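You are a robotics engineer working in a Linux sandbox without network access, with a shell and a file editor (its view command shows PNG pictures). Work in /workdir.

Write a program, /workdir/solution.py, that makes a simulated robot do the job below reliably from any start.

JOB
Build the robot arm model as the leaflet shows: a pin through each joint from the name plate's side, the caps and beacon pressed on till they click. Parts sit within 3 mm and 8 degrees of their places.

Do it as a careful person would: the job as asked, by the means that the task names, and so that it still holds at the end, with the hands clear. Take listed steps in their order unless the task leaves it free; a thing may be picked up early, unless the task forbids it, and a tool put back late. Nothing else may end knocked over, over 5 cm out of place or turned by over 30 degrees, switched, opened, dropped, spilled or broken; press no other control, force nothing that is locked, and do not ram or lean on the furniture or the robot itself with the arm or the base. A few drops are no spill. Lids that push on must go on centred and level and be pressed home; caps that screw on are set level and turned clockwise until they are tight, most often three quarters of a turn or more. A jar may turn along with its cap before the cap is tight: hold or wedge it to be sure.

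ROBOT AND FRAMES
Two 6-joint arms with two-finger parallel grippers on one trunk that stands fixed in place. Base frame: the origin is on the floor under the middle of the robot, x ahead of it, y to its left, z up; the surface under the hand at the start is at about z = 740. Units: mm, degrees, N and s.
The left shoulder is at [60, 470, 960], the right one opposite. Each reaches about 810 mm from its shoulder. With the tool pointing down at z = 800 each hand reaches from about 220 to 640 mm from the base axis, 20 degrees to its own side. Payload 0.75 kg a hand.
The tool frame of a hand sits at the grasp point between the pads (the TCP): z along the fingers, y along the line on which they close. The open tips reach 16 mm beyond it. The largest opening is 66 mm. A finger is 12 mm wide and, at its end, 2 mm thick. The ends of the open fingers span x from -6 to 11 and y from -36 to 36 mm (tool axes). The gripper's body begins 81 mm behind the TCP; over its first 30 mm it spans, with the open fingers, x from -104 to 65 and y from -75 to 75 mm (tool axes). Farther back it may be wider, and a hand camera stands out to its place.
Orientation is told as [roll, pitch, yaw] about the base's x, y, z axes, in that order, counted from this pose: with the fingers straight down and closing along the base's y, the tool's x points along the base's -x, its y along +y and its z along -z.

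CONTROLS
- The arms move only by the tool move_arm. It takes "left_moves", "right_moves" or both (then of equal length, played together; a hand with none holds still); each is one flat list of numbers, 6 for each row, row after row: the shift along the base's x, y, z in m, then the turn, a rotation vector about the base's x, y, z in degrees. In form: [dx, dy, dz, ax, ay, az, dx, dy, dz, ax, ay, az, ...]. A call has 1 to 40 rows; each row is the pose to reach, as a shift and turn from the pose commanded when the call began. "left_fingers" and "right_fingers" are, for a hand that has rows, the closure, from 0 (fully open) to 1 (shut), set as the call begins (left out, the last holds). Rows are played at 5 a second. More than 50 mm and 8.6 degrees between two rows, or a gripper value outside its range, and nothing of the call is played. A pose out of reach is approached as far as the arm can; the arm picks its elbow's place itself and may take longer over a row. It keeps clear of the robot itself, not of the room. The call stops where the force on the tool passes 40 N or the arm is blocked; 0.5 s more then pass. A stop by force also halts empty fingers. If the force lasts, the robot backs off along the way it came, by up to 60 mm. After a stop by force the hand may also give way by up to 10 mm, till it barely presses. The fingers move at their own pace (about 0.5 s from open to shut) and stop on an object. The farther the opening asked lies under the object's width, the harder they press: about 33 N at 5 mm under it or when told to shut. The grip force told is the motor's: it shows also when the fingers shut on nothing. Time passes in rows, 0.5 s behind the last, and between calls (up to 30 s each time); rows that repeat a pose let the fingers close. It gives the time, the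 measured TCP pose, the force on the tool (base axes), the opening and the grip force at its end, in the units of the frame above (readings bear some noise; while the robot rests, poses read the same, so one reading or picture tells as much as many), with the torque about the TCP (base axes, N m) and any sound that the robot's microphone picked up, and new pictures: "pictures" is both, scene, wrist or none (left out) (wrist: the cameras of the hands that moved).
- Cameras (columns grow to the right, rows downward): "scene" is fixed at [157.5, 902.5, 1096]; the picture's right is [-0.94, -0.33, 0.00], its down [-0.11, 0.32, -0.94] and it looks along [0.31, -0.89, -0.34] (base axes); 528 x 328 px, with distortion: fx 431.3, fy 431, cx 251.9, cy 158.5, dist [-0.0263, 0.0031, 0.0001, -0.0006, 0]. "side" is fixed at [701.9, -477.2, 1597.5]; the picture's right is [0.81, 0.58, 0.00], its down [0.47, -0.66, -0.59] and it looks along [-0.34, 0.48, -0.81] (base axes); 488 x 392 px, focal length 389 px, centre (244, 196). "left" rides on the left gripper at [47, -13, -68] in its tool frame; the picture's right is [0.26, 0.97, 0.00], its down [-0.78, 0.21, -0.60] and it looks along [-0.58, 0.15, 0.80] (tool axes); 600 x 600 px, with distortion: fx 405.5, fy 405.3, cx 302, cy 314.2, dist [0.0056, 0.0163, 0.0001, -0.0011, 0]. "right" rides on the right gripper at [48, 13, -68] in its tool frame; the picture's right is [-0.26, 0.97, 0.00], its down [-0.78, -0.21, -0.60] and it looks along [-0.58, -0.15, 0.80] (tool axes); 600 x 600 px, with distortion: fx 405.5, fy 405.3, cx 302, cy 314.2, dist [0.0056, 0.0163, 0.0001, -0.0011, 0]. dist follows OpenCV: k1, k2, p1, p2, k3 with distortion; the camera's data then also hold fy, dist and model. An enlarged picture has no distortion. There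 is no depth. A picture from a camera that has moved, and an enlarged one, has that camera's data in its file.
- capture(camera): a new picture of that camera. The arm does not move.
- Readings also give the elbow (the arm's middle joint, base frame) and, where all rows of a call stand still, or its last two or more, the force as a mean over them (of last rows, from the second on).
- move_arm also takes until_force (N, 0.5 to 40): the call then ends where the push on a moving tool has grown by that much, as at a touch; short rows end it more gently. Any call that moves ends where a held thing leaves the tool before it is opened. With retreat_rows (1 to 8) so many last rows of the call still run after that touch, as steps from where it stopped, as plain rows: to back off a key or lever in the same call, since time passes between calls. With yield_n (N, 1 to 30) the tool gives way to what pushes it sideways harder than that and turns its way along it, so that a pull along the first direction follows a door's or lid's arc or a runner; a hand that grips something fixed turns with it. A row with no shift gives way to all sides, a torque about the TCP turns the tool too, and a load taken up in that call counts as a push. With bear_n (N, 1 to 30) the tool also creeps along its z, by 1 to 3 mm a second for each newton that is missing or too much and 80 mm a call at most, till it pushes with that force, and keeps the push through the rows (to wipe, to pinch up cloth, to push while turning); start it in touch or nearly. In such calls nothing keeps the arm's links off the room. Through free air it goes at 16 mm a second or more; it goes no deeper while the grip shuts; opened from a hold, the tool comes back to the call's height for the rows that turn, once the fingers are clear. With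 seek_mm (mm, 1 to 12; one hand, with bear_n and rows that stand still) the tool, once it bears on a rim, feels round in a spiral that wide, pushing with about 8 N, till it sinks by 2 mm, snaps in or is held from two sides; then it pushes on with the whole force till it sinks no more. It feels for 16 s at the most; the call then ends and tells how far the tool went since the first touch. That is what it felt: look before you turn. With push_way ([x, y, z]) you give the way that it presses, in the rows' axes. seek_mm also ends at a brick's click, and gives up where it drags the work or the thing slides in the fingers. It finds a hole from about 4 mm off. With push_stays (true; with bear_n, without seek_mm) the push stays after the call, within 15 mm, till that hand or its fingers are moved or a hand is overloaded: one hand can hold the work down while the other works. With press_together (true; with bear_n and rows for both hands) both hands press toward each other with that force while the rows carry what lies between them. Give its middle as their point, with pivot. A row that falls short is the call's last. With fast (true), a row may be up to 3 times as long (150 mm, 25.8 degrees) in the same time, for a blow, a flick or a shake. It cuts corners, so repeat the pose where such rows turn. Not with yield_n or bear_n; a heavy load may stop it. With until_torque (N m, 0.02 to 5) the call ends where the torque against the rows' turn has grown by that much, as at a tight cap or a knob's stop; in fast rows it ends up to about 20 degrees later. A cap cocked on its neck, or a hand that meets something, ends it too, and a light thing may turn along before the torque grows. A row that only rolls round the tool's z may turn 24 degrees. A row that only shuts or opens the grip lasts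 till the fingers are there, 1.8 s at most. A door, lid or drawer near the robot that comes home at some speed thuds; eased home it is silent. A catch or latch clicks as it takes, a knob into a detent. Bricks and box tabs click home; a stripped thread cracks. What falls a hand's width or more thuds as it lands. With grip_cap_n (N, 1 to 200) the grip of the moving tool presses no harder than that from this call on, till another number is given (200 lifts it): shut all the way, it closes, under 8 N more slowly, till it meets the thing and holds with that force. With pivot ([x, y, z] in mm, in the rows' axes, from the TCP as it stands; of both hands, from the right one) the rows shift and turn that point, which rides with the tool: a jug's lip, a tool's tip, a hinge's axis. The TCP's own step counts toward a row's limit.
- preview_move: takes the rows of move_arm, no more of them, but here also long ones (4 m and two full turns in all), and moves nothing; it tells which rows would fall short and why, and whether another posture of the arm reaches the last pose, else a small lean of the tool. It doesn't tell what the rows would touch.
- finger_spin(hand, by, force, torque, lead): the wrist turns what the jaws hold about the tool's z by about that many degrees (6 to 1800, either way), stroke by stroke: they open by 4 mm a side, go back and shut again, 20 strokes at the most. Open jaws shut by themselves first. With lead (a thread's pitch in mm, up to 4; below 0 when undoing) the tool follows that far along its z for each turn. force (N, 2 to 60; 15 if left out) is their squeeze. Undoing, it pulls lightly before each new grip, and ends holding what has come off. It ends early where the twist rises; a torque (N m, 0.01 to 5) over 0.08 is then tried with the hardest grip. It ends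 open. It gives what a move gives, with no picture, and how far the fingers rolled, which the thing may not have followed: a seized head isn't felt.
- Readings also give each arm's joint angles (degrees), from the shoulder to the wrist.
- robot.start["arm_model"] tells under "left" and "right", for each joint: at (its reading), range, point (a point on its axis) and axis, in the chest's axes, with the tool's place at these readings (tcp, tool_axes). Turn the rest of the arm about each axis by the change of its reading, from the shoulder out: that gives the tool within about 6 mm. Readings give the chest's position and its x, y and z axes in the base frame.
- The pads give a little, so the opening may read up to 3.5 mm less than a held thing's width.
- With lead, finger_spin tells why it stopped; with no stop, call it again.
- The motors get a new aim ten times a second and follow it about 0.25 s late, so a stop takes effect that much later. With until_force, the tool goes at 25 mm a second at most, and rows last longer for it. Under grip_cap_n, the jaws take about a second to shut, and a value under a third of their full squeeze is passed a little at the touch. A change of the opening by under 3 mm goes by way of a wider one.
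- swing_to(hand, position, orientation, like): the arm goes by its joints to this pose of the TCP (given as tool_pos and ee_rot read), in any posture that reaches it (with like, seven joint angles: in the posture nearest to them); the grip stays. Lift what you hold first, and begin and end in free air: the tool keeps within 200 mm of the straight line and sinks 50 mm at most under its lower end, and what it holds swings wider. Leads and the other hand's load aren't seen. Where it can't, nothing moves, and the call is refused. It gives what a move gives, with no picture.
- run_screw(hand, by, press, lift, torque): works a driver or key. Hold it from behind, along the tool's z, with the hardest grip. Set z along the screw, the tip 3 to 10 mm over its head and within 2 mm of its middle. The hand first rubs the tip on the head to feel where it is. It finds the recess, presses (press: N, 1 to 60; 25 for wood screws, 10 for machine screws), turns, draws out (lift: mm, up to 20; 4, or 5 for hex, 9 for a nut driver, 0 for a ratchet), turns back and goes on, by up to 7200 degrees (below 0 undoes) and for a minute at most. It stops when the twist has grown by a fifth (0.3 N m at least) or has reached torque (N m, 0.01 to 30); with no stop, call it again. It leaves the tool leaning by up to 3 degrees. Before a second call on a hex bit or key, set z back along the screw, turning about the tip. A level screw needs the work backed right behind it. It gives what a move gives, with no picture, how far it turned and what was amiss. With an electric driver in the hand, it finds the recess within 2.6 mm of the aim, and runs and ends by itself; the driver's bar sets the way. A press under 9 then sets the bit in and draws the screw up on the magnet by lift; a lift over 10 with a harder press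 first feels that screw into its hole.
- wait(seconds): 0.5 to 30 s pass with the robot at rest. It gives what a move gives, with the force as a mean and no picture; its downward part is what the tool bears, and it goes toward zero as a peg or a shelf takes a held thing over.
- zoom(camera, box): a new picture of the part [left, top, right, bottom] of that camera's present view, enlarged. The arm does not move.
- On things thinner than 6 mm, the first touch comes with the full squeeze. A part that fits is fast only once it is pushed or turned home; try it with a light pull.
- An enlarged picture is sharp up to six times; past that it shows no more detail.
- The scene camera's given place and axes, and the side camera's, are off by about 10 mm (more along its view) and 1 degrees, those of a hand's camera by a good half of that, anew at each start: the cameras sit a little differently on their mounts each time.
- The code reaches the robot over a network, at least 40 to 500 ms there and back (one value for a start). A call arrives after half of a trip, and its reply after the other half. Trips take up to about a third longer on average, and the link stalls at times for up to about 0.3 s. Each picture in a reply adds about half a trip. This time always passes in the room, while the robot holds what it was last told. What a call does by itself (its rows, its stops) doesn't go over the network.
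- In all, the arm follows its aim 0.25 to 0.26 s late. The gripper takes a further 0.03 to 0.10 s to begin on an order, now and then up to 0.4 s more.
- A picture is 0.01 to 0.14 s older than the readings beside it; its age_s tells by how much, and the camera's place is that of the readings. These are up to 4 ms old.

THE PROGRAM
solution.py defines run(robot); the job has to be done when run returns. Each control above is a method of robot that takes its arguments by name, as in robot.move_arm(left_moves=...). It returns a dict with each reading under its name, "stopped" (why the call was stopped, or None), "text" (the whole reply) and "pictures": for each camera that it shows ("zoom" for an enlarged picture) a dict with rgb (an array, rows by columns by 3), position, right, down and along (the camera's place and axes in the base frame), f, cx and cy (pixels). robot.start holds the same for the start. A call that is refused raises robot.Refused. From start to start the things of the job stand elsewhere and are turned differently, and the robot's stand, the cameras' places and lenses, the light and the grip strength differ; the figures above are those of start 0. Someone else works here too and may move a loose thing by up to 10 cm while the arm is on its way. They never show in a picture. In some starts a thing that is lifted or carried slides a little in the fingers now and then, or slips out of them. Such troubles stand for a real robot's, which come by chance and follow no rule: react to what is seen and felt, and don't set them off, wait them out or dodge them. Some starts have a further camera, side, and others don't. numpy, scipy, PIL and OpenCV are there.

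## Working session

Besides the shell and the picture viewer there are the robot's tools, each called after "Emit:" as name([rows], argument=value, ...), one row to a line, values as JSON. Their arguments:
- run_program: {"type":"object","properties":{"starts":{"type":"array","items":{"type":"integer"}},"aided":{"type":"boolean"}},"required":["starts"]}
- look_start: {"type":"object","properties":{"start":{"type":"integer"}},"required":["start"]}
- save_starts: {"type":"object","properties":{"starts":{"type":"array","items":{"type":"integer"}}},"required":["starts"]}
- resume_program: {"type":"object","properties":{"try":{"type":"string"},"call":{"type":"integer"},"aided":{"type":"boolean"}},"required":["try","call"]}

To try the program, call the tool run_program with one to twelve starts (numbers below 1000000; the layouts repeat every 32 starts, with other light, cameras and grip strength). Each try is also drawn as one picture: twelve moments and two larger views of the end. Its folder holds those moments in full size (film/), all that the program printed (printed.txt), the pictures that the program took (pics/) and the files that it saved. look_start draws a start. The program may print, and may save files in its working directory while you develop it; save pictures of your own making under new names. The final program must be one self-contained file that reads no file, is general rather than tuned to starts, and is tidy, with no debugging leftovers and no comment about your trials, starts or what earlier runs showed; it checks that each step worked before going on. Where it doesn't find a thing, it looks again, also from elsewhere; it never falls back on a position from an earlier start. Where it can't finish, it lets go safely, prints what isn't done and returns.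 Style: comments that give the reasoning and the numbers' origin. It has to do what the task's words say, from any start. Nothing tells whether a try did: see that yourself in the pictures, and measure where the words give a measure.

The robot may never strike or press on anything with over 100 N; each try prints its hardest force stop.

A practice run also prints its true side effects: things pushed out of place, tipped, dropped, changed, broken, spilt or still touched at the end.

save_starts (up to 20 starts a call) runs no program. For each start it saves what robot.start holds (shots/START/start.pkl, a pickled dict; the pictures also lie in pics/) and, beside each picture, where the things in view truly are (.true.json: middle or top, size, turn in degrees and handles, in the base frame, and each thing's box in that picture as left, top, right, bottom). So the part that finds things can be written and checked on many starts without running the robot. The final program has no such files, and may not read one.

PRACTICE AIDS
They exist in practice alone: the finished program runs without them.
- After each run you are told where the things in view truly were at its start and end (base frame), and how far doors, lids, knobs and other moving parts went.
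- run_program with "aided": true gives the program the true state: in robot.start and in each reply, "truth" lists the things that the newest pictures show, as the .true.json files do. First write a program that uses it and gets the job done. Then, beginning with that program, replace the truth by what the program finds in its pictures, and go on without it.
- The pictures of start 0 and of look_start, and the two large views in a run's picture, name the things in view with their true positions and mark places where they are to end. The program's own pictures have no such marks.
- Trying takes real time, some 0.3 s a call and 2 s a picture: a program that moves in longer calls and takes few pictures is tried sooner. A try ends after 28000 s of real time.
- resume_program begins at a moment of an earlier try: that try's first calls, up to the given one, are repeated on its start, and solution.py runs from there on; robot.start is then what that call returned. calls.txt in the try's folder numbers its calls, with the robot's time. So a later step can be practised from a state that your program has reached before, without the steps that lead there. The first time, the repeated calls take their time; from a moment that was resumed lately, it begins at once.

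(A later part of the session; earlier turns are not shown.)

```bash
cd /workdir && sed -n 1,290p src/f_job.py
```

```text
from e_plan import *


# ----------------------------------------------------------------------------
# The job.
# ----------------------------------------------------------------------------

# Views of the left hand (eye, target, roll) that cover its half of the table twice over; mirrored for the right.
SURVEY = [((280, 130, 1170), (380, 20, 740), 50), ((260, 130, 1160), (310, 80, 740), 60), ((250, 70, 1090), (400, -20, 740), 85),
          ((300, 120, 1170), (640, 0, 790), 50), ((420, 190, 1110), (420, 0, 740), -40), ((400, 260, 1160), (450, 260, 740), -60),
          ((440, 300, 1140), (600, 330, 740), 15), ((330, 230, 1170), (430, 220, 740), 40), ((280, 350, 1170), (330, 350, 740), 30)]
HIDDEN, MISSING, SEEN = range(3)   # what a picture says of a thing; of two pictures the higher counts
CAPPED = 47.0   # from a pin's head to the top of its cap, once that has clicked


class Job:
    def __init__(self, robot):
        self.rig, self.kit = Rig(robot), Kit()
        self.belief, self.planner = Belief(self.kit, self.rig.arms), Planner(self.kit, self.rig.arms)
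        self.parked = set()
        self.doubtful = set()   # things that may not be where they are taken to be
        self.unclicked = {*self.kit.caps, self.kit.beacon}
        self.located = None     # the thing that was last looked for on its own
        self.base_placed = False

    def say(self, *words):#DEV
        pass#DEV
    step = trial = say#DEV

    # Getting about

    def back_out(self, arm):
        goal, arm.way_out = arm.way_out, None
        if goal is not None:
            if not arm.held and arm.width < arm.opening - 3:
                self.rig.grip(arm, arm.opening)
            self.rig.line(arm, goal, 9)

    def park(self, arm):
        self.back_out(arm)
        if arm not in self.parked:
            aside = pose(np.diag([-1.0, 1, -1]), (280, 450 * arm.side, 1080))
            self.rig.travel(arm, self.planner.route(arm, aside, arm.width))
            self.parked.add(arm)

    def go(self, arm, goal, width=None, alone=True):
        """Takes a hand to a pose; if `alone`, the other one first gets out of its way."""
        if alone:
            self.park(self.rig.other(arm))
        self.back_out(arm)
        route = self.planner.route(arm, goal, max(arm.width, width or 0))
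        self.parked.discard(arm)
        self.rig.travel(arm, route, width)

    # Looking

    def picture(self, arm, round_about=None):
        """A hand camera's whole view, or the 150 mm round about a point, enlarged."""
        robot, corner, size = self.rig.robot, np.zeros(2), SIZE
        if round_about is not None:
            lens, point = robot.start["pictures"][arm.name], apply(inv(arm.tool @ arm.mount), round_about)
            scale = lens["f"] / max(point[2], 50)
            size = min(round(150 * scale), SIZE)
            corner = np.clip(point[:2] * scale + (lens["cx"], lens["cy"]) - size / 2, 0, SIZE - size).round()
        first = arm.white is None
        picture = Picture(arm, robot.zoom(camera=arm.name, box=[int(v) for v in (*corner, *corner + size)])["pictures"]["zoom"])
        if first:
            self.belief.observe(picture, arm.jaws, 0.1)
        picture.blank_hands(self.rig.other(arm))
        return picture

    def study(self, picture, *wanted):
        """Learns from all that a picture shows, the largest things first.  Returns a verdict on each wanted thing."""
        belief, verdicts = self.belief, dict.fromkeys(wanted, HIDDEN)
        self.last = picture, {}#DEV
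        for thing in sorted(self.planner.others(self.kit.leaflet), key=lambda t: -t.shape.radius):
            keen = any(thing in (t, t.chain[-1]) for t in wanted)
            if keen or norm(thing.middle - picture.pose[:3, 3]) < 0.8 * picture.f:
                score = belief.observe(picture, thing, 0.3 if not keen else 0.12 if thing.mate else 0.05, keen)
                self.last[1][thing] = score#DEV
                if score is not None and score > belief.LIKELY:
                    verdicts[thing] = SEEN
                elif score is not None and belief.share_shown(picture, thing) > (0.3 if keen else 0.6):
                    verdicts[thing] = MISSING
                    self.doubtful |= {thing} if score < 0.17 and not thing.parent else set()
        return [verdicts[thing] for thing in wanted]

    def look(self, arm, *wanted, point=None, blind=False):
        """Whether the first wanted thing is seen (or, if `blind` will do, hidden) and none is missing.

        The hand's own camera tells, and the other's too if that watches a point.
        """
        verdicts, helper = self.study(self.picture(arm), *wanted), self.rig.other(arm)
        if point is not None and helper not in self.parked:
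            verdicts = np.maximum(verdicts, self.study(self.picture(helper, point), *wanted))
        return MISSING not in verdicts and (blind or verdicts[0] == SEEN)

    def watch(self, arm, point, *things):
        """Brings the free hand to where it sees the other one's work from aside; a single camera judges depth poorly."""
        other = self.rig.other(arm)
        with contextlib.suppress(Trouble):
            self.go(arm, self.planner.viewpoint(point, 260, [arm], things, [(other.tool @ other.mount)[:3, 3]])[1], OPEN, alone=False)

    def views(self, point, distance, count, *things):
        """Pictures of a place from different sides."""
        eyes = []
        for _ in range(count):
            arm, tool = self.planner.viewpoint(point, distance, [arm for arm in self.rig.arms if not arm.held], things, eyes)
            self.go(arm, tool, OPEN)
            eyes.append((tool @ arm.mount)[:3, 3])
            yield self.picture(arm)

    def survey(self, astray=0.0):
        pictures = []
        self.empty_hands()
        for arm in self.rig.arms:
            mirror = np.array([1, arm.side, 1])
            for eye, target, roll in SURVEY:
                with contextlib.suppress(Trouble):
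                    eye = eye + astray * RANDOM.uniform((-0.5, -0.5, -1), (1, 1, 0))
                    self.go(arm, facing(arm, eye * mirror, target * mirror, roll * arm.side), OPEN)
                    pictures.append(self.picture(arm))
        return pictures

    def take_stock(self):
        """Finds all things; the base comes first, since it calibrates both arms against each other."""
        kit, belief = self.kit, self.belief
        for arm in self.rig.arms:
            self.rig.regain_aim(arm)
        for astray in (0, 40, 60):
            pictures = self.survey(astray)
            if any(belief.find(kit.base, [picture], 15, 5) for picture in pictures):
                break
        else:
            raise Trouble("the base is not to be seen")
        for picture in pictures:
            belief.observe(picture, kit.base, 0.4)
        belief.find_leaflet(kit.leaflet, pictures)
        for thing in (kit.finger_tray, kit.pin_tray, *kit.cradles, kit.shoulder, kit.forearm, kit.upper_arm, kit.head,
                      kit.ring, kit.cube, kit.beacon, kit.motor, kit.weight):
            if thing in kit.cradles:
                tray, cradle = kit.cradles[thing]
                if not tray.known:
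                    self.locate(tray)
                belief.put(thing, tray, tray.pose @ cradle, 1, 2)
            else:
                score = (#DEV
                belief.find_anyhow(thing, pictures)
                )#DEV
                self.say("found", thing.name, round(100 * score), thing.known and (thing.middle.round(), thing.pose[2, :3].round(2)))#DEV
            for picture in pictures if thing.known else ():
                belief.observe(picture, thing, 0.4)

    def locate(self, thing):
        """Finds a thing again: where it was, round about there, and at last all over the table."""
        belief, pictures, self.located = self.belief, [], thing
        self.doubtful.discard(thing)
        self.say("locate", thing.name)#DEV
        if thing.known:
            belief.shake(thing, (5, 5, 1), (1, 1, 5))
            with contextlib.suppress(Trouble):
                for picture in self.views(thing.middle, 230 + thing.shape.radius, 2):
                    pictures.append(picture)
                    self.study(picture)
            if len(pictures) == 2 and all((belief.observe(picture, thing) or 0) > belief.SURE for picture in pictures):
                return
        if not (pictures and belief.find_anyhow(thing, pictures)) and not belief.find_anyhow(thing, pictures + self.survey(40)):
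            if thing.mate:
                thing.allow_any_rest()
            raise Trouble(f"the {thing.name} is not to be found")
        self.say("found", thing.name, thing.middle.round(), thing.pose[2, :3].round(2))#DEV
        self.doubtful.discard(thing)

    def sits(self, part):
        """Whether a part is in its seat, with a margin on what the job allows.  A pin has yet to be pushed home with its cap."""
        off = own_step(part.twin_near(part.goal, part.pose), part.pose)
        self.say("sits", part.name, off)#DEV
        short = 5 if part in self.unclicked else 14 if self.kit.cap_of.get(part) in self.unclicked else 2.2
        return norm(off[:2]) < 2.5 and off[2] < short and norm(off[3:]) < (12 if part in self.unclicked else 6.5)

    def lose(self, part):
        """Takes it that a part, and all that it carries, is loose and may have fallen."""
        for thing, where in [(t, t.pose) for t in self.kit.parts if part in t.chain]:
            self.belief.put(thing, None, where, 2, 3)
            thing.allow_any_rest()
            self.doubtful.add(thing)
            if thing in (*self.kit.caps, self.kit.beacon):
                self.unclicked.add(thing)

    def inspect(self):
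        """Looks the model over from several sides; a part that is missing or out of its seat has to be fitted again."""
        base, belief = self.kit.base, self.belief
        scores = {part: [] for part in self.kit.parts if base in part.chain}
        if not scores:
            return
        belief.loosen(base)
        for part in scores:
            belief.shake(part, (0.5, 0.5, 2), 1, part.goal)
        for picture in self.views(apply(base.pose, (30, 0, 90)), 270, 4):
            self.study(picture, base)
            for part, seen in scores.items():
                seen += [belief.match(picture, part).score] if belief.share_shown(picture, part) > 0.3 else []
        for part, seen in scores.items():
            if base in part.chain and (max(seen, default=1) < 0.28 or not self.sits(part)):
                self.say("UNSEAT", part.name, seen)#DEV
                self.lose(part)

    # Handling

    def reach_for(self, thing, leg, alone=True):
        """Brings the open fingers round a thing, looking at it on the way; returns the pose that they were to take."""
        arm, grasp, root = leg.arm, leg.grasp, thing.chain[-1]

        def tool(back):
            return thing.twin_near(thing.pose, leg.first @ inv(grasp.tool)) @ grasp.tool @ shift(z=-back)

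        self.go(arm, tool(STAND_OFF), grasp.opening, alone)
        arm.way_out, arm.opening = tool(STAND_OFF), grasp.opening
        for back, pace in ((26, 12), (0, 6)):
            self.belief.shake(thing if root in self.rig.arms else root, (1.5, 1.5, 0.3), (0.5, 0.5, 2))
            if not self.look(arm, thing) or differ(tool(0), leg.first, 14, 8) and root not in self.rig.arms:
                self.doubtful |= {thing, root} if root not in self.rig.arms else set()
                raise Trouble(f"the {thing.name} is not where it was")
            if back and gap(arm.tool, tool(STAND_OFF))[0] > 6:
                self.rig.line(arm, tool(STAND_OFF))
            self.rig.line(arm, tool(back), pace)
        for _ in range(2):
            if gap(arm.tool, tool(0))[0] > 1.3:
                self.rig.line(arm, tool(0))
        arm.way_out = tool(STAND_OFF)
        return tool(0)

    def grip(self, thing, leg, alone=True):
        meant = self.reach_for(thing, leg, alone)
        self.rig.grip(leg.arm, 0)
        self.say("grip", thing.name, own_step(leg.arm.tool, meant), leg.arm.width)#DEV
        if not -4 < leg.arm.width - leg.grasp.width < 0.5 + leg.grasp.slack:
            self.doubtful.add(thing)
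            raise Trouble(f"the fingers shut to {leg.arm.width:.0f} mm on the {thing.name}")
        return meant

    def take_hold(self, thing, leg):
        """Picks a thing up, or takes it from the other hand."""
        arm, other = leg.arm, self.rig.other(leg.arm)
        meant = self.grip(thing, leg, alone=not other.held)
        squared = stepped(arm.tool, own_step(arm.tool, meant) * (1, 0, 1, 0, 1, 0))   # the pads centre and square what they grip
        self.belief.put(thing, arm, squared @ inv(meant) @ thing.pose, 0.3 + leg.grasp.slack / 4, 0.7 + leg.grasp.slack, arm.pads)
        arm.held, arm.way_out = thing, None
        if other.held:
            other.held = None
            self.let_go(other)
        else:
            self.rig.line(arm, moved(arm.tool, 50 * Z))

    def let_go(self, arm):
        """The fingers first open just enough to free the thing, so that it cannot spring away if it is under strain."""
        if arm.held:
            self.belief.put(arm.held, None, arm.held.pose, 2, 3)
        arm.held, arm.way_out = None, arm.tool @ shift(z=-STAND_OFF)
        self.rig.grip(arm, arm.width + 3.5 if arm.width + 7 < arm.opening else arm.opening)
        self.back_out(arm)

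    def see_in_hand(self, arm, mm, degrees, *more, point=None):
        """Measures how a thing is held, allowing that it has slid so far in the fingers."""
        self.belief.shake(arm.held, (mm, mm / 8, mm), (degrees / 8, degrees, degrees / 8), arm.pads)
        if not self.look(arm, arm.held, *more, point=point, blind=True):
            raise Trouble(f"the {arm.held.name}{' or its place' * len(more)} is not to be seen")

    def lay_down(self, leg):
        arm, thing = leg.arm, leg.arm.held

        def tool(above):
            return moved(thing.twin_near(leg.station.pose, leg.last @ thing.local) @ inv(thing.local), above * Z)

        self.go(arm, tool(50))
        with contextlib.suppress(Trouble):
            self.see_in_hand(arm, 2, 5)
        arm.way_out = tool(50)
        self.rig.line(arm, tool(0.3), 6, free=False)
        self.let_go(arm)
        if not self.look(arm, thing):
            self.doubtful.add(thing)

    def put_aside(self, arm):
        """Lays down what a hand holds, however it holds it."""
        thing, planner = arm.held, self.planner
        with contextlib.suppress(Trouble):
            self.see_in_hand(arm, 2, 5)
        askew = [rot(Y, lean) @ thing.pose[:3, :3] for lean in (-40, 0, 40)]
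        for rests, above in ((None, 0), (None, 6), (askew, 0), (askew, 20)):
```

```bash
cd /workdir && sed -n 291,560p src/f_job.py
```

```text
            for leg in planner.carry(thing, choice_of_grasps(thing), planner.free_stations(thing, rests, above))[0]:
                self.lay_down(leg)
                if rests or above:
                    self.lose(thing)
                return
        raise Trouble(f"there is no place to lay down the {thing.name}")

    def empty_hands(self, but=None):
        for arm in self.rig.arms:
            if arm.held not in (None, but):
                self.put_aside(arm)

    def move_aside(self, thing):
        """Moves a loose part to a free place; where that cannot be done yet, a part that hinders it."""
        for part in self.planner.lying_on(thing) or [thing, *self.planner.loose_parts(thing)[:2]]:
            for leg in self.planner.way_aside(part):
                self.say("aside", part.name, leg.arm.name, leg.grasp.slack)#DEV
                self.take_hold(part, leg)
                return self.put_aside(leg.arm)
        self.doubtful.add(thing)
        raise Trouble(f"no hand gets at the {thing.name}")

    def place_base(self):
        """Slides the base, which is too heavy to lift, to where both hands can work on it."""
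        base, planner = self.kit.base, self.planner
        self.empty_hands()
        path, blockers = planner.base_way()
        planner.base_path = path[2::3]
        self.say("base way", apply(path[-1], base.shape.middle)[:2], heading(path[-1][:, 0]), [b.name for b in blockers])#DEV
        if blockers:
            return self.move_aside(blockers[0])
        while differ(base.pose, path[-1], 8, 4) and not self.base_placed:
            handle, leg, count = planner.drag(path)
            arm = leg.arm
            self.grip(handle, leg)
            hold = inv(base.pose) @ arm.tool
            for k, goal in enumerate(path[:count], 1):
                if k in (20, 40, count) or differ(base.pose, goal, 40, 20):
                    grip = level(inv(base.pose) @ arm.tool @ inv(hold)) @ hold
                    try:
                        self.rig.line(arm, goal @ grip, 8, free=False)
                    finally:
                        arm.way_out = arm.tool @ shift(z=-STAND_OFF)
                        self.belief.put(base, None, level(arm.tool @ inv(grip), TABLE), (2, 2, 0.3), (0.3, 0.3, 6), handle.pose)
                    if not self.look(arm, base):
                        raise Trouble("the base has not followed the hand")
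                    self.say("drag", k, own_step(goal, base.pose), arm.force, arm.width)#DEV
            self.back_out(arm)
            self.belief.put(base, None, level(base.pose, TABLE), (2, 2, 0.1), (0.05, 0.05, 2))
            self.look(arm, base)
            self.base_placed, path = count == len(path), path[min(count, len(path) - 1):]
        self.base_placed, planner.base_path = True, []
        self.locate(base)

    # Fitting

    def poke(self, thing, arms):
        """Sets the fingertips against a round part in its seat and eases it home; the hand stays there."""
        leg = self.planner.poke(thing, arms)
        arm = leg.arm

        def tool(short):
            return thing.twin_near(thing.goal, leg.first @ inv(leg.grasp.tool)) @ shift(z=short) @ leg.grasp.tool

        start = tool(thing.short) @ shift(z=-STAND_OFF)
        self.go(arm, start, leg.grasp.opening, alone=len(arms) > 1)
        arm.way_out, arm.opening = start, leg.grasp.opening
        self.look(arm, thing, thing.mate)
        self.rig.line(arm, tool(thing.short + 6))
        self.look(arm, thing, thing.mate)
        self.say("poke", thing.name, thing.short, angle(leg.first[:3, 2], -Z))#DEV
        self.rig.line(arm, tool(-0.5), 2, free=False)
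        self.belief.loosen(self.kit.base)
        return arm

    def press_down(self, arm):
        """Pushes till a click is heard, which takes some 17 N.  The arm is a spring of 0.5 to 1.3 N/mm: pressing is aiming lower."""
        start, clicks = arm.tool, self.rig.clicks
        for before, lower in itertools.pairwise((0, 8, 14, 19, 24, 29, 34)):
            if self.rig.clicks == clicks and arm.force[2] < 28:
                self.rig.line(arm, moved(start, -lower * Z), 3, moved(start, -before * Z), free=False)
                self.say("press", lower, arm.force, self.rig.clicks - clicks)#DEV
        self.belief.shake(self.kit.base, (4, 4, 0), (0, 0, 2))

    def insert(self, leg):
        """Lines a held part up with its seat by eye, and feeds it in by steps, watching whether it goes."""
        arm, part, kit, rig = leg.arm, leg.arm.held, self.kit, self.rig
        gate, hover = apply(part.goal, part.tip + part.depth * Z), norm(leg.station.away)
        end = 1.5 if part in kit.pins + kit.caps else 0.5
        # A finger that rubs its slot's inner wall drags the head down and onto itself, and locks; the outer wall gives way.
        outward = 1.2 * (part in kit.fingers)

        def tool(short):
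            return moved(part.twin_near(part.goal, leg.last @ part.local) @ inv(part.local), part.goal[:3, :3] @ (outward, 0, short))

        def measure(mm, degrees):
            """How far the part's tip is off its line, how far short of its seat, and how the part is tilted."""
            self.see_in_hand(arm, mm, degrees, part.mate, point=gate)
            T = inv(part.goal) @ part.twin_near(part.pose, part.goal)
            x, y, z = apply(T, part.tip) - part.tip
            self.say("at", np.array([x, y, z]), rotvec(T), arm.force)#DEV
            return math.hypot(x - outward, y), z, angle(T[:3, 2], Z)

        def feed(radius):
            for _ in range(5):
                rig.line(arm, tool(part.depth + 5), 6)
                aside, left, tilt = measure(0.3, 0.7)
                if aside < 1.5:
                    break
            # From here on the line is kept: the mate gives way to the part, and to keep following it would bend the model over.
            seated, stalls = tool(0), 0
            while left > end + 1.5 and aside < 6 and stalls < 3:
                step, axis = left - end if left < end + 16 else 12, part.goal[:3, 2]
                start = moved(seated, axis * (axis @ (arm.tool - seated)[:3, 3]))
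                rig.wiggle(arm, start, moved(start, -step * axis), radius)
                self.belief.loosen(kit.base)
                before, (aside, left, tilt) = left, measure(0.8, 2)
                if before - left < 0.6 * step:   # the joints' friction may swallow a step, but on the rim or cocked it is a jam
                    stalls += 3 if abs(left - part.depth + 0.5) < 1.5 or tilt > (3.5 if part in kit.fingers else 7) else 1
                    seated = seated if part in kit.fingers else between(seated, tool(0), 0.7)
            # A finger that is well in slides home by itself; the name plate wedges in its slot if it is let go leaning far.
            return aside < 4 and left < (32 if part in kit.fingers else min(end + 4, part.depth - 2)) and (tilt < 5.5 or part is not kit.name_plate)

        clicks = rig.clicks
        self.go(arm, tool(hover))
        self.watch(rig.other(arm), gate, part, part.mate)
        measure(2, 5)
        if part in kit.caps:   # the pin slides at a touch, so the other hand has to back it
            self.poke(kit.pin_of[part], [rig.other(arm)])
            measure(0.3, 0.7)
        self.trial(feed, lambda: rig.line(arm, tool(hover)), measure)#DEV
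        for radius in (1.0, 1.0, 1.5, 1.5, 2.0):
            arm.way_out = tool(hover)
            if feed(radius):
                break
            self.say("STUCK")#DEV
            self.back_out(arm)
            self.belief.loosen(kit.base)
            measure(2, 5)
        else:
            raise Trouble(f"the {part.name} does not go into its seat")
        if part is kit.beacon:
            self.press_down(arm)
        self.let_go(arm)
        self.back_out(rig.other(arm))
        self.belief.put(part, part.mate, part.twin_near(part.pose, part.goal), 0, 0)
        self.belief.loosen(kit.base)
        self.belief.shake(part, (1, 1, 3), 3, part.goal)
        if rig.clicks > clicks:
            self.unclicked.discard(part)
        if not (self.look(arm, part, point=gate) and self.sits(part)):
            raise Trouble(f"the {part.name} does not sit right")

    def press_on(self, part):
        """A cap is squeezed on against its pin's head, which puts no load on the model; the beacon is pushed down."""
        rig, clicks = self.rig, self.rig.clicks
        if part is self.kit.beacon:
            arm, home = self.poke(part, rig.arms), False
            self.press_down(arm)
        else:
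            pin = self.kit.pin_of[part]
            bottom = apply(inv(pin.pose) @ part.pose, part.shape.high * Z)[2]
            legs, _ = self.planner.carry(pin, pinches(pin.shape.high[2], bottom), [Station(pin.pose, 0 * Z)], lift=0)
            if not legs:
                raise Trouble(f"no hand gets at the {part.name}")
            arm = legs[0].arm
            self.reach_for(pin, legs[0])
            rig.grip(arm, 0)
            home = CAPPED - 4 < arm.width < CAPPED - 0.9   # the pads give by some 1.4 mm
            self.say("pinched", arm.width)#DEV
        self.say("pressed", part.name, rig.clicks - clicks)#DEV
        if home or rig.clicks > clicks:
            self.unclicked.discard(part)
        self.back_out(arm)
        self.belief.loosen(self.kit.base)
        self.look(arm, part)
        if part in self.unclicked:
            raise Trouble(f"the {part.name} has not clicked")

    def advance(self, part):
        """Takes the next step toward having a part fitted."""
        planner = self.planner
        self.empty_hands(but=part)
        if part.parent is part.mate:
            return self.press_on(part)
        if not part.known:
            return self.locate(part)
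        legs = [] if planner.lying_on(part) else planner.way_to_seat(part)
        self.say("plan", part.name, legs and planner.cost, [(l.arm.name, l.grasp.width, round(angle(l.first[:3, 2], -Z)), round(angle(l.last[:3, 2], -Z))) for l in legs])#DEV
        if legs:
            if not legs[0].arm.held:
                self.take_hold(part, legs[0])
            if not legs[0].station:
                self.go(legs[0].arm, legs[0].last)
                self.see_in_hand(legs.pop(0).arm, 2, 5)
                self.take_hold(part, legs[0])
            (self.insert if legs[0].station.mate else self.lay_down)(legs[0])
        elif part.parent in self.rig.arms:
            self.put_aside(part.parent)
        elif part is not self.located:
            self.locate(part)
        elif any(planner.grips(part, planner.seat(part), arm) for arm in self.rig.arms):
            self.move_aside(part)
        else:
            self.base_placed, planner.work_place = False, RANDOM.normal(WORK_PLACE, WORK_LEEWAY / 2)

    def regroup(self):
        """After a setback: notes what has slipped out of the fingers, and gets both hands out of tight places."""
        for arm in self.rig.arms:
            if arm.held and arm.width < 1:
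                thing, arm.held = arm.held, None
                self.belief.put(thing, None, thing.lying(thing.rests[0], thing.middle), 0, 0)
                self.lose(thing)
            self.back_out(arm)

    @property
    def undone(self):
        return [part for part in self.kit.parts if part.parent is not part.mate or part in self.unclicked]

    def build(self):
        steps, setbacks = collections.Counter(), collections.Counter()
        shaken = at_model = inspected = False
        while self.undone or not inspected:
            part = (self.undone or [self.kit.base])[0]
            steps[part] += 1
            if steps[part] > 36:
                raise Trouble(f"it gets no further with the {part.name}")
            self.step(part, shaken)#DEV
            self.doubtful -= {arm.held for arm in self.rig.arms}
            try:
                if shaken:
                    self.regroup()
                    self.empty_hands(but=part if setbacks[part] % 3 else None)   # every third time with a fresh grip
                    if at_model:
                        self.locate(self.kit.base)
                        self.inspect()
                    shaken = at_model = False
                elif self.doubtful:
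                    self.locate(min(self.doubtful, key=self.kit.things.index))
                elif not self.base_placed:
                    self.place_base()
                elif self.undone:
                    inspected = False
                    self.advance(part)
                else:
                    self.inspect()
                    inspected = True
            except Trouble as trouble:
                self.say("TROUBLE", trouble)#DEV
                shaken = True
                setbacks[part] += 1
                at_model |= any(norm((arm.tool[:3, 3] - self.kit.base.middle) * (1, 1, 0.5)) < 160 for arm in self.rig.arms)

    def stand_clear(self):
        for step in (self.regroup, self.empty_hands, *(functools.partial(self.park, arm) for arm in self.rig.arms * 2)):
            with contextlib.suppress(Trouble):
                step()


def run(robot):
    job = Job(robot)
    try:
        job.take_stock()
        job.build()
    except Trouble as trouble:
        print(f"Stopped: {trouble}.")
    job.stand_clear()
    print("Not fitted: " + ", ".join(part.name for part in job.undone) if job.undone else "The model is built.")
```

```bash
cd /workdir && cat src/e_plan.py | sed -n 1,250p
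```

```text
from d_see import *


# ----------------------------------------------------------------------------
# Planning: which hand takes a part, how, and by what way.
# ----------------------------------------------------------------------------

def packed(xs, ys, zs, radius):
    """Balls (x, y, z, radius) that fill a box, corners included."""
    spans = [np.linspace(a + 0.6 * radius, b - 0.6 * radius, math.ceil((b - a) / radius / 1.3)) for a, b in (xs, ys, zs)]
    return np.array([(*centre, radius) for centre in itertools.product(*spans)])


KNUCKLE = (-28, 26), (8, 38), (-81, -48)   # what joins a finger to its rail


def finger_balls():
    balls = list(packed(*KNUCKLE, 12))
    for share in np.linspace(0, 1, 14) ** 1.3:
        a, b, d, c = FINGER[:4] + (FINGER[4:] - FINGER[:4]) * share
        for p, q in ((a, b), (b, c), (c, d), (d, a)):
            balls += [(*point, 2 * share) for point in np.linspace(p, q, int(norm(q - p) / (3 + 5 * share)) + 1, endpoint=False)]
    return np.array(balls)


BODY_BALLS = np.vstack([packed(*block) for block in HAND_BODY])
FINGER_BALLS = finger_balls()
STAND_OFF = 70.0   # from this far back along its fingers a hand has a good view of what it is to grip
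HUNG = 2.5         # pins and caps are let go this far short of their seats, and squeezed home together
# Where the base's middle is best put (x, y, heading), and how far off that may be.  By the arms' reach, only there can
# the right hand, which alone gets at the pins and caps, work on both sides of the model while the left one helps.
WORK_PLACE, WORK_LEEWAY = np.array([372, -10, -100]), np.array([35, 35, 15])
SPARE = 15.0       # the fingers open this much wider than what they are to grip


@functools.lru_cache(32)
def hand_balls(width):
    return np.vstack([BODY_BALLS] + [(FINGER_BALLS + (0, width / 2, 0, 0)) * (1, s, 1, 1) for s in (1, -1)])


@functools.cache
def hand_shape(width, opening):
    """All that a hand takes up while its fingers move between two widths."""
    swept = [np.vstack([(solid + (0, w / 2, 0)) * (1, s, 1) for w in (width, opening)]) for solid in (FINGER, box(*KNUCKLE)) for s in (1, -1)]
    return Shape(swept + [box(*spans) for *spans, _ in HAND_BODY], spacing=100)


def skin(thing):
    """A thing's edges as balls."""
    points = thing.shape.edge[::max(1, len(thing.shape.edge) // 250)]
    return np.c_[points, np.zeros(len(points))]


def carried(poses, balls):
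    """The balls at each of the poses."""
    poses = np.asarray(poses)
    centres = balls[:, :3] @ np.swapaxes(poses[..., :3, :3], -1, -2) + poses[..., None, :3, 3]
    return np.concatenate([centres, np.broadcast_to(balls[:, 3:], centres.shape[:-1] + (1,))], -1)


def facing(arm, eye, target, roll=0.0):
    """The tool pose that has the camera at `eye` and the target in the free part of its picture, above the fingertips."""
    R = rot(Z, heading(eye - arm.shoulder) + roll) @ np.diag([-1.0, 1, -1])
    R = turn_onto(R @ (-0.23, 0.06 * arm.side, 1), target - eye) @ R
    return pose(R, eye - R @ arm.design_mount[:3, 3])


class Grasp:
    """The tool's pose in a thing's frame, the width between the pads, and how much wider than that the thing may prove."""

    def __init__(self, tool, width, cost=0.0, slack=0.0):
        self.tool, self.width, self.cost, self.slack = tool, width, cost, slack
        self.opening = min(width + SPARE + slack, OPEN)

    def clears(self, thing):
        """Whether nothing but the pads touches the thing."""
        balls = np.vstack([carried(self.tool, hand_balls(min(self.width + 1.5 + 1.5 * self.slack, OPEN - 2))),
                           carried(self.tool @ shift(z=-20), hand_balls(self.opening))])
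        return (thing.shape.distance(balls[:, :3], 31) > balls[:, 3]).all()

    def coming(self, tool):
        return carried([tool @ shift(z=-back) for back in (0, 12, 30, STAND_OFF)], hand_balls(self.opening))


@functools.cache
def grasps(thing):
    """All ways to grip a thing squarely at its holds.  The very tips of the fingers hold least well."""
    found, turns = [], range(0, 360, 5 if len(thing.shape.solids) == 1 or thing.round else 10)
    for (point, line, width, cost), way, turn, reach in itertools.product(thing.holds, (1, -1)[:2 - thing.round], turns, (5, 9, 13, 15)):
        R = turn_onto(Y, way * line) @ rot(Y, turn)
        found.append(Grasp(pose(R, point - R @ (PAD, 0, reach)), width, cost + (reach / 13) ** 4))
    return [grasp for grasp in found if grasp.clears(thing)]


def choice_of_grasps(thing):
    """A thing that is in a hand already leaves no choice."""
    return [Grasp(inv(thing.local), thing.parent.width + 1)] if isinstance(thing.parent, Arm) else grasps(thing)


def rough_grasps(thing):
    """Ways to grip a thing askew, good enough to fetch it from where no hand gets at it squarely."""
    up = thing.pose[2, :3]
    found = [Grasp(turned_about(twin @ g.tool, rot(up, turn), apply(twin @ g.tool, (PAD, 0, 9))), g.width, g.cost + abs(turn) / 4, 12)
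             for g in grasps(thing) for twin in thing.twins[:2] for turn in (-33, -22, -11, 11, 22, 33) if (twin @ g.tool)[:3, 2] @ up < -0.3]
    return [grasp for grasp in found if grasp.clears(thing)]


def pinches(top, bottom):
    """Grasps along a pin's axis between two heights."""
    R = turn_onto(Y, Z)
    return [Grasp(pose(R @ rot(Z, turn), (0, 0, (top + bottom) / 2)) @ shift(-PAD - 1, 0, -reach), top - bottom + 2, reach / 5)
            for turn in (0, 180) for reach in (5, 11)]


def pokes(top):
    """Poses in which the fingertips, a little apart, touch the end of a round thing."""
    found = []
    for lean in range(-60, 61, 15):
        R = rot(Y, 180 + lean)
        tips = FINGER[:4:2] @ R.T
        found.append(Grasp(pose(R, (-tips[:, 0].mean(), 0, top - tips[:, 2].min())), 8 - SPARE, abs(lean) / 45))
    return found


class Station:
    """A pose, in the room or on a mate, in which a thing is picked up or let go, and the straight way by which it leaves or comes."""

    def __init__(self, local, away=50 * Z, mate=None):
        self.local, self.local_away, self.mate = local, away, mate

    @property
    def pose(self):
        return self.mate.pose @ self.local if self.mate else self.local

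    @property
    def away(self):
        return self.mate.pose[:3, :3] @ self.local_away if self.mate else self.local_away


class Leg:
    """One carry: an arm and its grasp, the tool's poses at both ends, and the station where it ends (None: the other hand)."""

    def __init__(self, arm, grasp, first, last=None, station=None):
        self.arm, self.grasp, self.first, self.last, self.station = arm, grasp, first, last, station


class Planner:
    def __init__(self, kit, arms):
        self.kit, self.arms = kit, arms
        self.work_place = WORK_PLACE
        self.base_path = []   # poses through which the base has yet to slide

    def others(self, *ignored):
        """All that is in the way, but for these things and what they carry."""
        return [t for t in self.kit.things if t.known and not any(link in ignored for link in t.chain)]

    def room(self, balls, things, enough=20.0):
        """The least distance of each set of balls from the table, the walls, the robot's platform and the things."""
        points, radius = balls[..., :3].reshape(-1, 3), balls[..., 3].ravel()
        x, y, z = points.T
        far = np.minimum.reduce([z - TABLE, 915 - x, y + 605, np.maximum(x - 178, z - 842), radius + enough])
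        for thing in things:
            near = np.flatnonzero(((points - thing.middle) ** 2).sum(1) < (thing.shape.radius + radius + enough) ** 2)
            if len(near):
                inside = apply(inv(thing.pose), points[near])
                far[near] = np.minimum(far[near], thing.shape.distance(inside, enough + radius[near].max()))
        return (far - radius).reshape(balls.shape[:-1]).min(-1)

    def arm_balls(self, arm, path, width):
        """Forearm, hand and load of an arm along a path of joint angles."""
        elbow, wrist, tools = arm.frames(path)
        balls = np.vstack([BODY_BALLS, hand_balls(width)[len(BODY_BALLS)::3]] + ([carried(arm.held.local, skin(arm.held)[::3])] if arm.held else []))
        link = np.stack([np.c_[wrist + (elbow - wrist) * share, np.full(len(path), 45.0)] for share in np.linspace(0, 1, 7)], 1)
        return np.concatenate([carried(tools, balls), link], 1)

    def arm_room(self, arm, path, width, elbow_room=0.0):
        balls = self.arm_balls(arm, path, width)
        other = self.arms[arm is self.arms[0]]
        theirs = self.arm_balls(other, other.q[None], other.width)[0]
        apart = [(cdist(ours[:, :3], theirs[:, :3]) - ours[:, 3:] - theirs[:, 3]).min() for ours in balls]
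        return np.minimum(self.room(balls, self.others(*self.arms)), np.array(apart) - elbow_room)

    def route(self, arm, goal, width):
        """Joint angles by which an arm gets to a pose, clear of everything.  Tipping the shoulder back lifts the hand."""
        start, (end, awkward) = arm.q, arm.joints_for(goal, 4)
        if np.isinf(awkward):
            raise Trouble(f"the {arm.name} arm does not reach there")
        ends = self.arm_room(arm, np.array([start, end]), width)
        places = arm.tool_at([start, end])[:, :3, 3]

        @functools.cache
        def free(a, b, room=18):
            path = np.linspace(a, b, int(np.abs(np.subtract(b, a)) @ (10, 10, 7, 3, 4, 2) / 22) + 2)
            away = cdist(arm.tool_at(path)[:, :3, 3], places)
            return (self.arm_room(arm, path, width) > np.minimum((ends - 1 + room / 180 * away).min(1), room)).all()

        def lifted(q, by, drawn_in):
            return np.clip(q + by * np.array([0, -1 - drawn_in, 1.4 * drawn_in, 0, 0, 0]), LOWEST, HIGHEST) if by else q

        behind, awkward = arm.joints_for(goal @ shift(z=-50))
        for near, drawn_in in itertools.product([end, behind] if awkward < np.inf else [end], (0, 0.7)):
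            for a, b in sorted(itertools.product((0, 6, 13, 22, 34), repeat=2), key=sum):
                corners = [tuple(q) for q in (start, lifted(start, a, drawn_in), lifted(near, b, drawn_in), near, end)]
                if all(p == q or free(p, q) for p, q in zip(corners, corners[1:])):
                    return np.array(list(dict.fromkeys(corners)))
        # Else ways are grown at random from both ends till two of them meet.
        trees = [[tuple(start)]], [[tuple(end)]]
        for k in range(500):
            aim = lifted(RANDOM.normal((start, end)[RANDOM.integers(2)], 25), 25, 0)
            way = min(trees[k % 2], key=lambda w: norm(aim - w[-1]))
            new = tuple(way[-1] + unit(aim - way[-1]) * RANDOM.uniform(4, 20))
            if free(way[-1], new, 13):
                trees[k % 2].append(way + [new])
                out, back = (min(tree, key=lambda w: norm(np.subtract(new, w[-1]))) for tree in trees)
                if free(out[-1], back[-1], 13):
                    return np.array(out + back[::-1])
        raise Trouble(f"the {arm.name} arm finds no free way there")

    def viewpoint(self, point, distance, arms, things=(), unlike=()):
        """An arm and a pose from which it sees what these things have round a point, and not from where `unlike` look."""
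        choices = []
        for bearing, height, farther in itertools.product(range(0, 360, 20), (15, 30, 45, 60, 75), (0, 80)):
            way = rot(Z, bearing) @ rot(Y, -height) @ X
            eye = point + (distance + farther) * way
            for arm in arms:
                tools = np.array([facing(arm, eye, point, roll) for roll in range(-90, 91, 30)])
                joints, awkward = arm.joints_for(tools)
                costs = awkward + norm(joints - arm.q) / 100 + sum(4 * (way @ unit(other - point)) ** 4 for other in unlike)
                costs += farther / 50 + (0 if things else 4 * (1 - way[2]) ** 1.5)
                choices += [(costs[k], arm, joints[k], eye) for k in np.argsort(costs)[:2] if costs[k] < np.inf]
        best = np.inf, None, None
        for cost, arm, q, eye in sorted(choices, key=lambda c: c[0]):
            if cost < best[0] and self.arm_room(arm, q[None], OPEN, 60)[0] > 18:
                cost += sum(8 * self.share_hidden(thing, point, eye, arm) for thing in things)
                best = min(best, (cost, arm, arm.tool_at(q)), key=lambda b: b[0])
        if not best[1]:
            raise Trouble("no hand gets a view of the place")
        return best[1:]

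    def share_hidden(self, thing, point, eye, arm):
        """How much of a thing's edges near a point the other hand and the other things hide from an arm's eye."""
        edges = apply(thing.pose, thing.shape.edge[thing.shape.visible_edges(apply(inv(thing.pose), eye))[0]])
        edges = edges[np.argsort(norm(edges - point))[:160:4]]
        other = self.arms[arm is self.arms[0]]
        balls, rays = self.arm_balls(other, other.q[None], other.width)[0], unit(edges - eye)
        ahead = np.clip(rays @ (balls[:, :3] - eye).T, 0, norm(edges - eye)[:, None] + 200)
        hidden = (norm(eye + rays[:, None] * ahead[..., None] - balls[:, :3]) < balls[:, 3] + 4 * (balls[:, 3] > 0)).any(1)
        for t in self.kit.things:
            if t.known and t is not thing and norm(t.middle - point) < t.shape.radius + 120:
                hidden |= t.shape.hides(apply(inv(t.pose), eye), apply(inv(t.pose), edges - 2 * rays))
```

```bash
cd /workdir && cat src/e_plan.py | sed -n 251,500p
```

```text
        return hidden.mean()

    def effort(self, arm, tools, away):
        """How awkward it is to work at (arrays of) tool poses, to come there and to leave."""
        lifted = tools.copy()
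        lifted[..., :3, 3] += away
        lean = np.degrees(np.arccos(np.clip(-tools[..., 2, 2], -1, 1)))
        return sum(arm.joints_for(T)[1] for T in (tools, lifted, tools @ shift(z=-STAND_OFF))) / 2 + (lean / 45) ** 2

    def tightness(self, thing, tool, grasp, away):
        """What it costs to have so little room round the hand as it comes, grips and leaves (inf: it would touch)."""
        leaving = carried([moved(tool, away * share) for share in (0, 0.3, 0.6, 1)], hand_balls(grasp.width + 1))
        room = self.room(np.concatenate([grasp.coming(tool), leaving]), [t for t in self.others() if t is not thing], 5).min()
        return (5 - room) ** 2 / 12 if room > 0.8 else np.inf

    def free_stations(self, thing, rests=None, above=0.0):
        """Poses in which a thing can be laid down on free parts of the table."""
        grid = np.array(list(itertools.product(range(250, 680, 25), range(-450, 451, 25), [TABLE + 3])))
        things = self.others(thing)
        taken = np.vstack([carried(t.pose, skin(t)) for t in things] + [carried(T, skin(self.kit.base)) for T in self.base_path])[:, :2]
        free = cKDTree(taken).query(grid[:, :2])[0] > max(thing.shape.radius + 8, 40)
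        for t in things:
            free &= t.shape.distance(apply(inv(t.pose), grid)) > 0
        grid = grid[free]
        # Where both arms reach, and where each works best.
        wanted = [(400, 0), (520, 0), (300, 170), (300, -170), (430, 330), (430, -330)]
        spots = {tuple(grid[norm(grid[:, :2] - spot).argmin()]) for spot in wanted if len(grid)}
        yaws = range(0, 360, 360 if thing.round else 20)
        return [Station(moved(thing.lying(rot(Z, yaw) @ rest, spot), above * Z))
                for spot in spots for rest in rests or thing.rests[:thing.steady] for yaw in yaws]

    def reach_costs(self, thing, stations, options):
        """The tool's poses in a thing's frame, by twin and grasp, and their costs by station, arm, twin and grasp."""
        own = thing.twins[:, None] @ np.array([g.tool for g in options])
        lowest = np.vstack([BODY_BALLS, np.c_[np.vstack(fingers_at(OPEN / 2)), np.zeros(16)]])
        cost = np.full((len(stations), 2) + own.shape[:2], np.inf, np.float32)
        # A hand should see the point where its part meets the mate; its camera takes in 36 degrees to each side.
        tips = [np.linalg.inv(own @ arm.design_mount) @ np.r_[thing.tip - 10 * Z, 1] for arm in self.arms]
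        blind = [np.clip(np.degrees(np.arctan2(np.abs(p[..., :2]).max(-1), p[..., 2])) - 30, 0, 20) / 4 for p in tips]
        for s, station in enumerate(stations):
            tools = station.pose @ own
            clear = (tools[..., 2, :3] @ lowest[:, :3].T - lowest[:, 3]).min(-1) + tools[..., 2, 3] > TABLE - 1
            for a, arm in enumerate(self.arms):
                cost[s, a][clear] = self.effort(arm, tools[clear], station.away) + bool(station.mate) * blind[a][clear]
        return own, cost + np.array([g.cost / 2 for g in options], np.float32)

    def carry(self, thing, options, ends, stops=(), lift=50):
        """The best series of carries that takes a thing to one of the ends, laying it down at stops where need be.

        Reach is worked out for all grasps at all stations; room is checked only for those that the best series uses.
        """
        if not options:
            return [], np.inf
        stations = [Station(thing.pose, lift * Z), *stops, *ends]
        own, cost = self.reach_costs(thing, stations, options)
        checked = set()
        if thing.parent in self.arms:
            cost[0] = np.inf
            cost[0, self.arms.index(thing.parent), 0, 0], checked = 0, {(0, 0, 0)}
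        least, first_end = cost.min(2), 1 + len(stops)
        for _ in range(1500):
            # What it costs to finish from each station, with no carry more, with one, with two and with three.
            left = [np.where(np.arange(len(stations)) >= first_end, 0, np.inf).astype(np.float32)]
            for _ in range(3 if stops else 1):
                holding = (least + left[-1][:, None, None]).min(0)
                left.append(np.minimum(left[0], (least + holding).min((1, 2)) + 3))
            if np.isinf(left[-1][0]):
                break
            legs, s, sound = [], 0, True
            while s < first_end:
                total = least[s] + least + left[-2 - len(legs)][:, None, None]
                total[0] = np.inf
                after, a, g = np.unravel_index(total.argmin(), total.shape)
                tools = []
                for k in (s, after):
                    twin = cost[k, a, :, g].argmin()
                    tools.append(stations[k].pose @ own[twin, g])
                    if (k, twin, g) not in checked:
                        checked.add((k, twin, g))
                        cost[k, :, twin, g] += self.tightness(thing, tools[-1], options[g], stations[k].away)
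                        least[k], sound = cost[k].min(1), False
                legs.append(Leg(self.arms[a], options[g], *tools, stations[after]))
                s = after
            if sound:
                return legs, left[-1][0] - 3
        return [], np.inf

    def grips(self, thing, station, arm):
        """The ways in which an arm can hold a thing at a station: (cost, grasp, the tool's pose)."""
        options = grasps(thing)
        own, cost = self.reach_costs(thing, [station], options)
        tools, cost = station.pose @ own, cost[0, self.arms.index(arm)]
        found = [(cost[twin, g] + self.tightness(thing, tools[twin, g], options[g], station.away), options[g], tools[twin, g])
                 for g, twin in enumerate(cost.argmin(0)) if cost[twin, g] < 10]
        return [grip for grip in found if grip[0] < np.inf]

    def meeting(self, thing, tools):
        """A pose in free air in which both arms hold a thing at ease, given each one's tool in the thing's frame."""
        poses = np.tile(np.eye(4), (3000, 1, 1))
        poses[:, :3, :3] = Rotation.random(len(poses), RANDOM).as_matrix()
        poses[:, :3, 3] = RANDOM.uniform((300, -150, 930), (580, 150, 1130), (len(poses), 3))
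        costs, joints = 0, {}
        for arm, tool in tools.items():
            both = poses[:, None] @ np.array([tool, tool @ shift(z=-STAND_OFF)])
            joints[arm], awkward = arm.joints_for(both)
            costs = costs + awkward.sum(1) + both[:, 0, :3, 2] @ (0, 2 * arm.side, 1)   # each from its own side, and from above
        for k in np.argsort(costs)[:80]:
            balls = np.vstack([carried(poses[k], skin(thing)), *(np.vstack(self.arm_balls(arm, joints[arm][k], OPEN)) for arm in tools)])
            if costs[k] < 4 and self.room(balls, self.others(thing), 50) > 45:
                return poses[k]

    def hand_over(self, thing):
        """The best way to bring a part to its seat by passing it from hand to hand, which also turns it any way."""
        best, seat = ([], np.inf), self.seat(thing)
        for giver, taker in (self.arms, self.arms[::-1]):
            firsts = [(0, *choice_of_grasps(thing), giver.tool)] if giver.held else [] if taker.held else self.grips(thing, Station(thing.pose), giver)
            firsts = [(*grip, inv(thing.pose) @ grip[2]) for grip in firsts]
            lasts = [(*grip, twin @ grip[1].tool) for grip in (self.grips(thing, seat, taker) if firsts else ())
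                     for twin in thing.twins[::3 if thing.round else 1]]
            if not lasts:
                continue
            # Pairs whose hands and fingertips are far apart are the likeliest to keep clear of each other.
            hands, tips = (cdist(*([apply(grip[3], z * Z) for grip in side] for side in (firsts, lasts))) for z in (-100, 10))
            costs = np.add.outer(*([grip[0] for grip in side] for side in (firsts, lasts))) + 4 * np.exp(-tips / 20) + (140 / hands.clip(1)) ** 4
            for i, j in zip(*np.unravel_index(np.argsort(costs, None)[:2500], costs.shape)):
                (_, first, picked, given), (_, last, seated, taken), cost = firsts[i], lasts[j], costs[i, j] + 3
                if cost > best[1] - 0.5:
                    break
                balls = np.vstack(last.coming(inv(given) @ taken)[::2])
                room = (hand_shape(first.width, first.opening).distance(balls[:, :3], 45) - balls[:, 3]).min()
                cost += max(12 - room, 0) ** 2 / 16
                if room > 3 and cost < best[1] - 0.5 and (T := self.meeting(thing, {giver: given, taker: taken})) is not None:
                    best = [Leg(giver, first, picked, T @ given), Leg(taker, last, T @ taken, seated, seat)], cost
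        return best

    def seat(self, thing):
        short = HUNG * (thing in self.kit.pins + self.kit.caps)
        return Station(thing.seat @ shift(z=short), thing.seat[:3, 2] * (thing.depth + min(20, 4 + thing.depth + 3 * short)), thing.mate)

    def way_to_seat(self, thing):
        """Straight if that is easy, else by way of the table or of the other hand."""
        ways = [self.carry(thing, choice_of_grasps(thing), [self.seat(thing)])]
        if ways[0][1] > (14 if thing.parent else 8):   # what comes from a tray would roll or topple on the table
            legs, cost = self.carry(thing, choice_of_grasps(thing), [self.seat(thing)], self.free_stations(thing))
            ways.append((legs, cost + 6 * bool(thing.parent)))
            if ways[1][1] > 8:
                ways.append(self.hand_over(thing))
        self.cost = [round(float(w[1]), 1) for w in ways]#DEV
        return min(ways, key=lambda way: way[1])[0]

    def way_aside(self, thing):
        stations = self.free_stations(thing)
        return self.carry(thing, grasps(thing), stations)[0] or self.carry(thing, rough_grasps(thing), stations)[0]

    def loose_parts(self, near):
        """The other parts that lie within a finger's breadth or two of this one, nearest first."""
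        far = {t: cdist(*(carried(part.pose, skin(part))[:, :2] for part in (t, near))).min() for t in self.others(near) if t.mate and not t.parent}
        return sorted((t for t in far if far[t] < 28), key=far.get)

    def lying_on(self, thing):
        """The parts that would be lifted along with this one."""
        lifted = carried([moved(thing.pose, up * Z) for up in range(6, 50, 4)], skin(thing))
        return [t for t in self.loose_parts(thing) if t.middle[2] > thing.middle[2] and self.room(lifted, [t]).min() < 0.5]

    def poke(self, thing, arms):
        """A pose in which a hand's fingertips stand against the top of a round thing."""
        options = pokes(thing.shape.high[2])
        tools = thing.pose @ thing.twins[:, None] @ np.array([g.tool for g in options])
        choices = []
        for arm in arms:
            joints, awkward = arm.joints_for(tools[:, :, None] @ np.array([shift(z=-6), shift(z=-STAND_OFF)]))
            # The camera sees most from above the fingers.
            costs = awkward.sum(2) + [g.cost for g in options] + tools[..., 2, 2] - tools[..., 2, 0]
            choices += [(costs[k, g], joints[k, g], Leg(arm, options[g], tools[k, g])) for k, g in np.argwhere(costs < np.inf)]
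        for _, joints, leg in sorted(choices, key=lambda c: c[0]):
            if self.arm_room(leg.arm, joints, leg.grasp.opening, 35).min() > 2.5:
                return leg
        raise Trouble(f"no hand gets behind the {thing.name}")

    def base_way(self):
        """Poses through which to slide the base to near its best place, and the loose parts that lie in that way.

        The way has two corners and an end, each (x, y, heading); it is improved by random trial on a map of the table.
        """
        base, things = self.kit.base, self.others(self.kit.base)
        x, y = np.mgrid[0:900:CELL, -600:600:CELL]
        fixed, loose = x - 195, np.zeros(x.shape, int)   # the distance from what has to stay; a bit for each loose part
        for k, thing in enumerate(things):
            free = np.ones(x.shape, np.uint8)
            for solid in thing.shape.solids:
                cv2.fillConvexPoly(free, cv2.convexHull(np.round((apply(thing.pose, solid)[:, 1::-1] + (600, 0)) / CELL).astype(np.int32)), 0)
            far = cv2.distanceTransform(free, cv2.DIST_L2, 5) * CELL
            if thing.mate and not thing.parent:
                loose |= (far < 16) << k
            else:
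                fixed = np.minimum(fixed, far)
        centre = base.shape.middle * (1, 1, 0)
        rim = (base.shape.edge[base.shape.edge[:, 2] < 0.1] - centre)[::4] @ (1, 1j, 0)
        start = np.r_[base.middle[:2], heading(base.pose[:, 0])]

        def filled(ways):
            corners = np.concatenate([np.broadcast_to(start, ways[:, :1].shape), ways], 1)
            return np.linspace(corners[:, :-1], corners[:, 1:], 21, axis=2)[:, :, 1:].reshape(len(ways), -1, 3)

        def judged(ways):
            path = filled(ways)
            swept = (path[..., :1] + 1j * (path[..., 1:2] + 600) + rim * np.exp(1j * np.radians(path[..., 2:]))) / CELL
            cells = np.clip(swept.real.round().astype(int), 0, len(x) - 1), np.clip(swept.imag.round().astype(int), 0, x.shape[1] - 1)
            room, hit = fixed[cells].min(2), np.bitwise_or.reduce(loose[cells], (1, 2))[:, None] >> np.arange(len(things)) & 1
            off = ways[:, -1] - self.work_place
            off[:, 2] = (off[:, 2] + 180) % 360 - 180
            # The hand that sets the name plate needs this much room between the model and the robot's platform.
            cramped = np.clip(182 - ways[:, -1, 0] - (np.exp(1j * np.radians(ways[:, -1, 2:])) * (62 - 174j, -8 - 174j)).real.min(1), 0, None)
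            place = ((off / WORK_LEEWAY) ** 2).sum(1) + (cramped / 3) ** 2 + np.exp(-room[:, -1] / 15) * 4
            way = norm(np.diff(path, axis=1) * (1, 1, 1.5)).sum(1) / 400 + (np.clip(12 - room, 0, None) ** 2 * 20 + np.exp(-room / 15) * 3).mean(1)
            return place + way + 1.5 * hit.sum(1), hit

        ways = np.array([np.linspace(start, self.work_place + (0, 0, turn), 4)[1:] for turn in (0, 360)])
        for spread in np.geomspace(70, 2, 24):
            tried = ways[RANDOM.integers(len(ways), size=300)] + RANDOM.normal(0, spread, (300, 3, 3)) * (RANDOM.random((300, 3, 3)) < 0.5)
            ways = np.vstack([ways, tried])
            ways = ways[np.argsort(judged(ways)[0])[:30]]
        path = np.array([pose(rot(Z, yaw), (px, py, TABLE)) @ shift(*-centre) for px, py, yaw in filled(ways[:1])[0]])
        return path, list(itertools.compress(things, judged(ways[:1])[1][0]))

    def drag(self, path):
        """The grip by which a hand takes the base farthest along a path, and through how many of its poses."""
        base, shoulder = self.kit.base, self.kit.shoulder
        handle = shoulder if shoulder.parent is base else base
        moves, choices, best = np.array([base.pose, *path]) @ inv(base.pose), [], (np.inf, None, 0)
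        for arm, grasp in itertools.product(self.arms, grasps(handle)):
            effort = np.maximum.accumulate(self.effort(arm, moves @ handle.pose @ grasp.tool, 0 * Z))
            costs = (effort + grasp.cost)[1:] - 12 * np.arange(1, len(moves)) / len(path)
            choices.append((costs.min(), costs, arm, grasp))
        for least, costs, arm, grasp in sorted(choices, key=lambda c: c[0]):
            tools = moves @ handle.pose @ grasp.tool
            if least < best[0] and least + (tight := self.tightness(handle, tools[0], grasp, 0 * Z)) < best[0]:
                clear = np.minimum.accumulate(self.room(carried(tools[1:], BODY_BALLS), self.others(base)) > 8)
                costs = np.where(clear, costs + tight, np.inf)
                best = min(best, (costs.min(), Leg(arm, grasp, tools[0]), costs.argmin() + 1), key=lambda b: b[0])
        if not best[1]:
            raise Trouble("no hand can slide the base")
        return handle, *best[1:]
```

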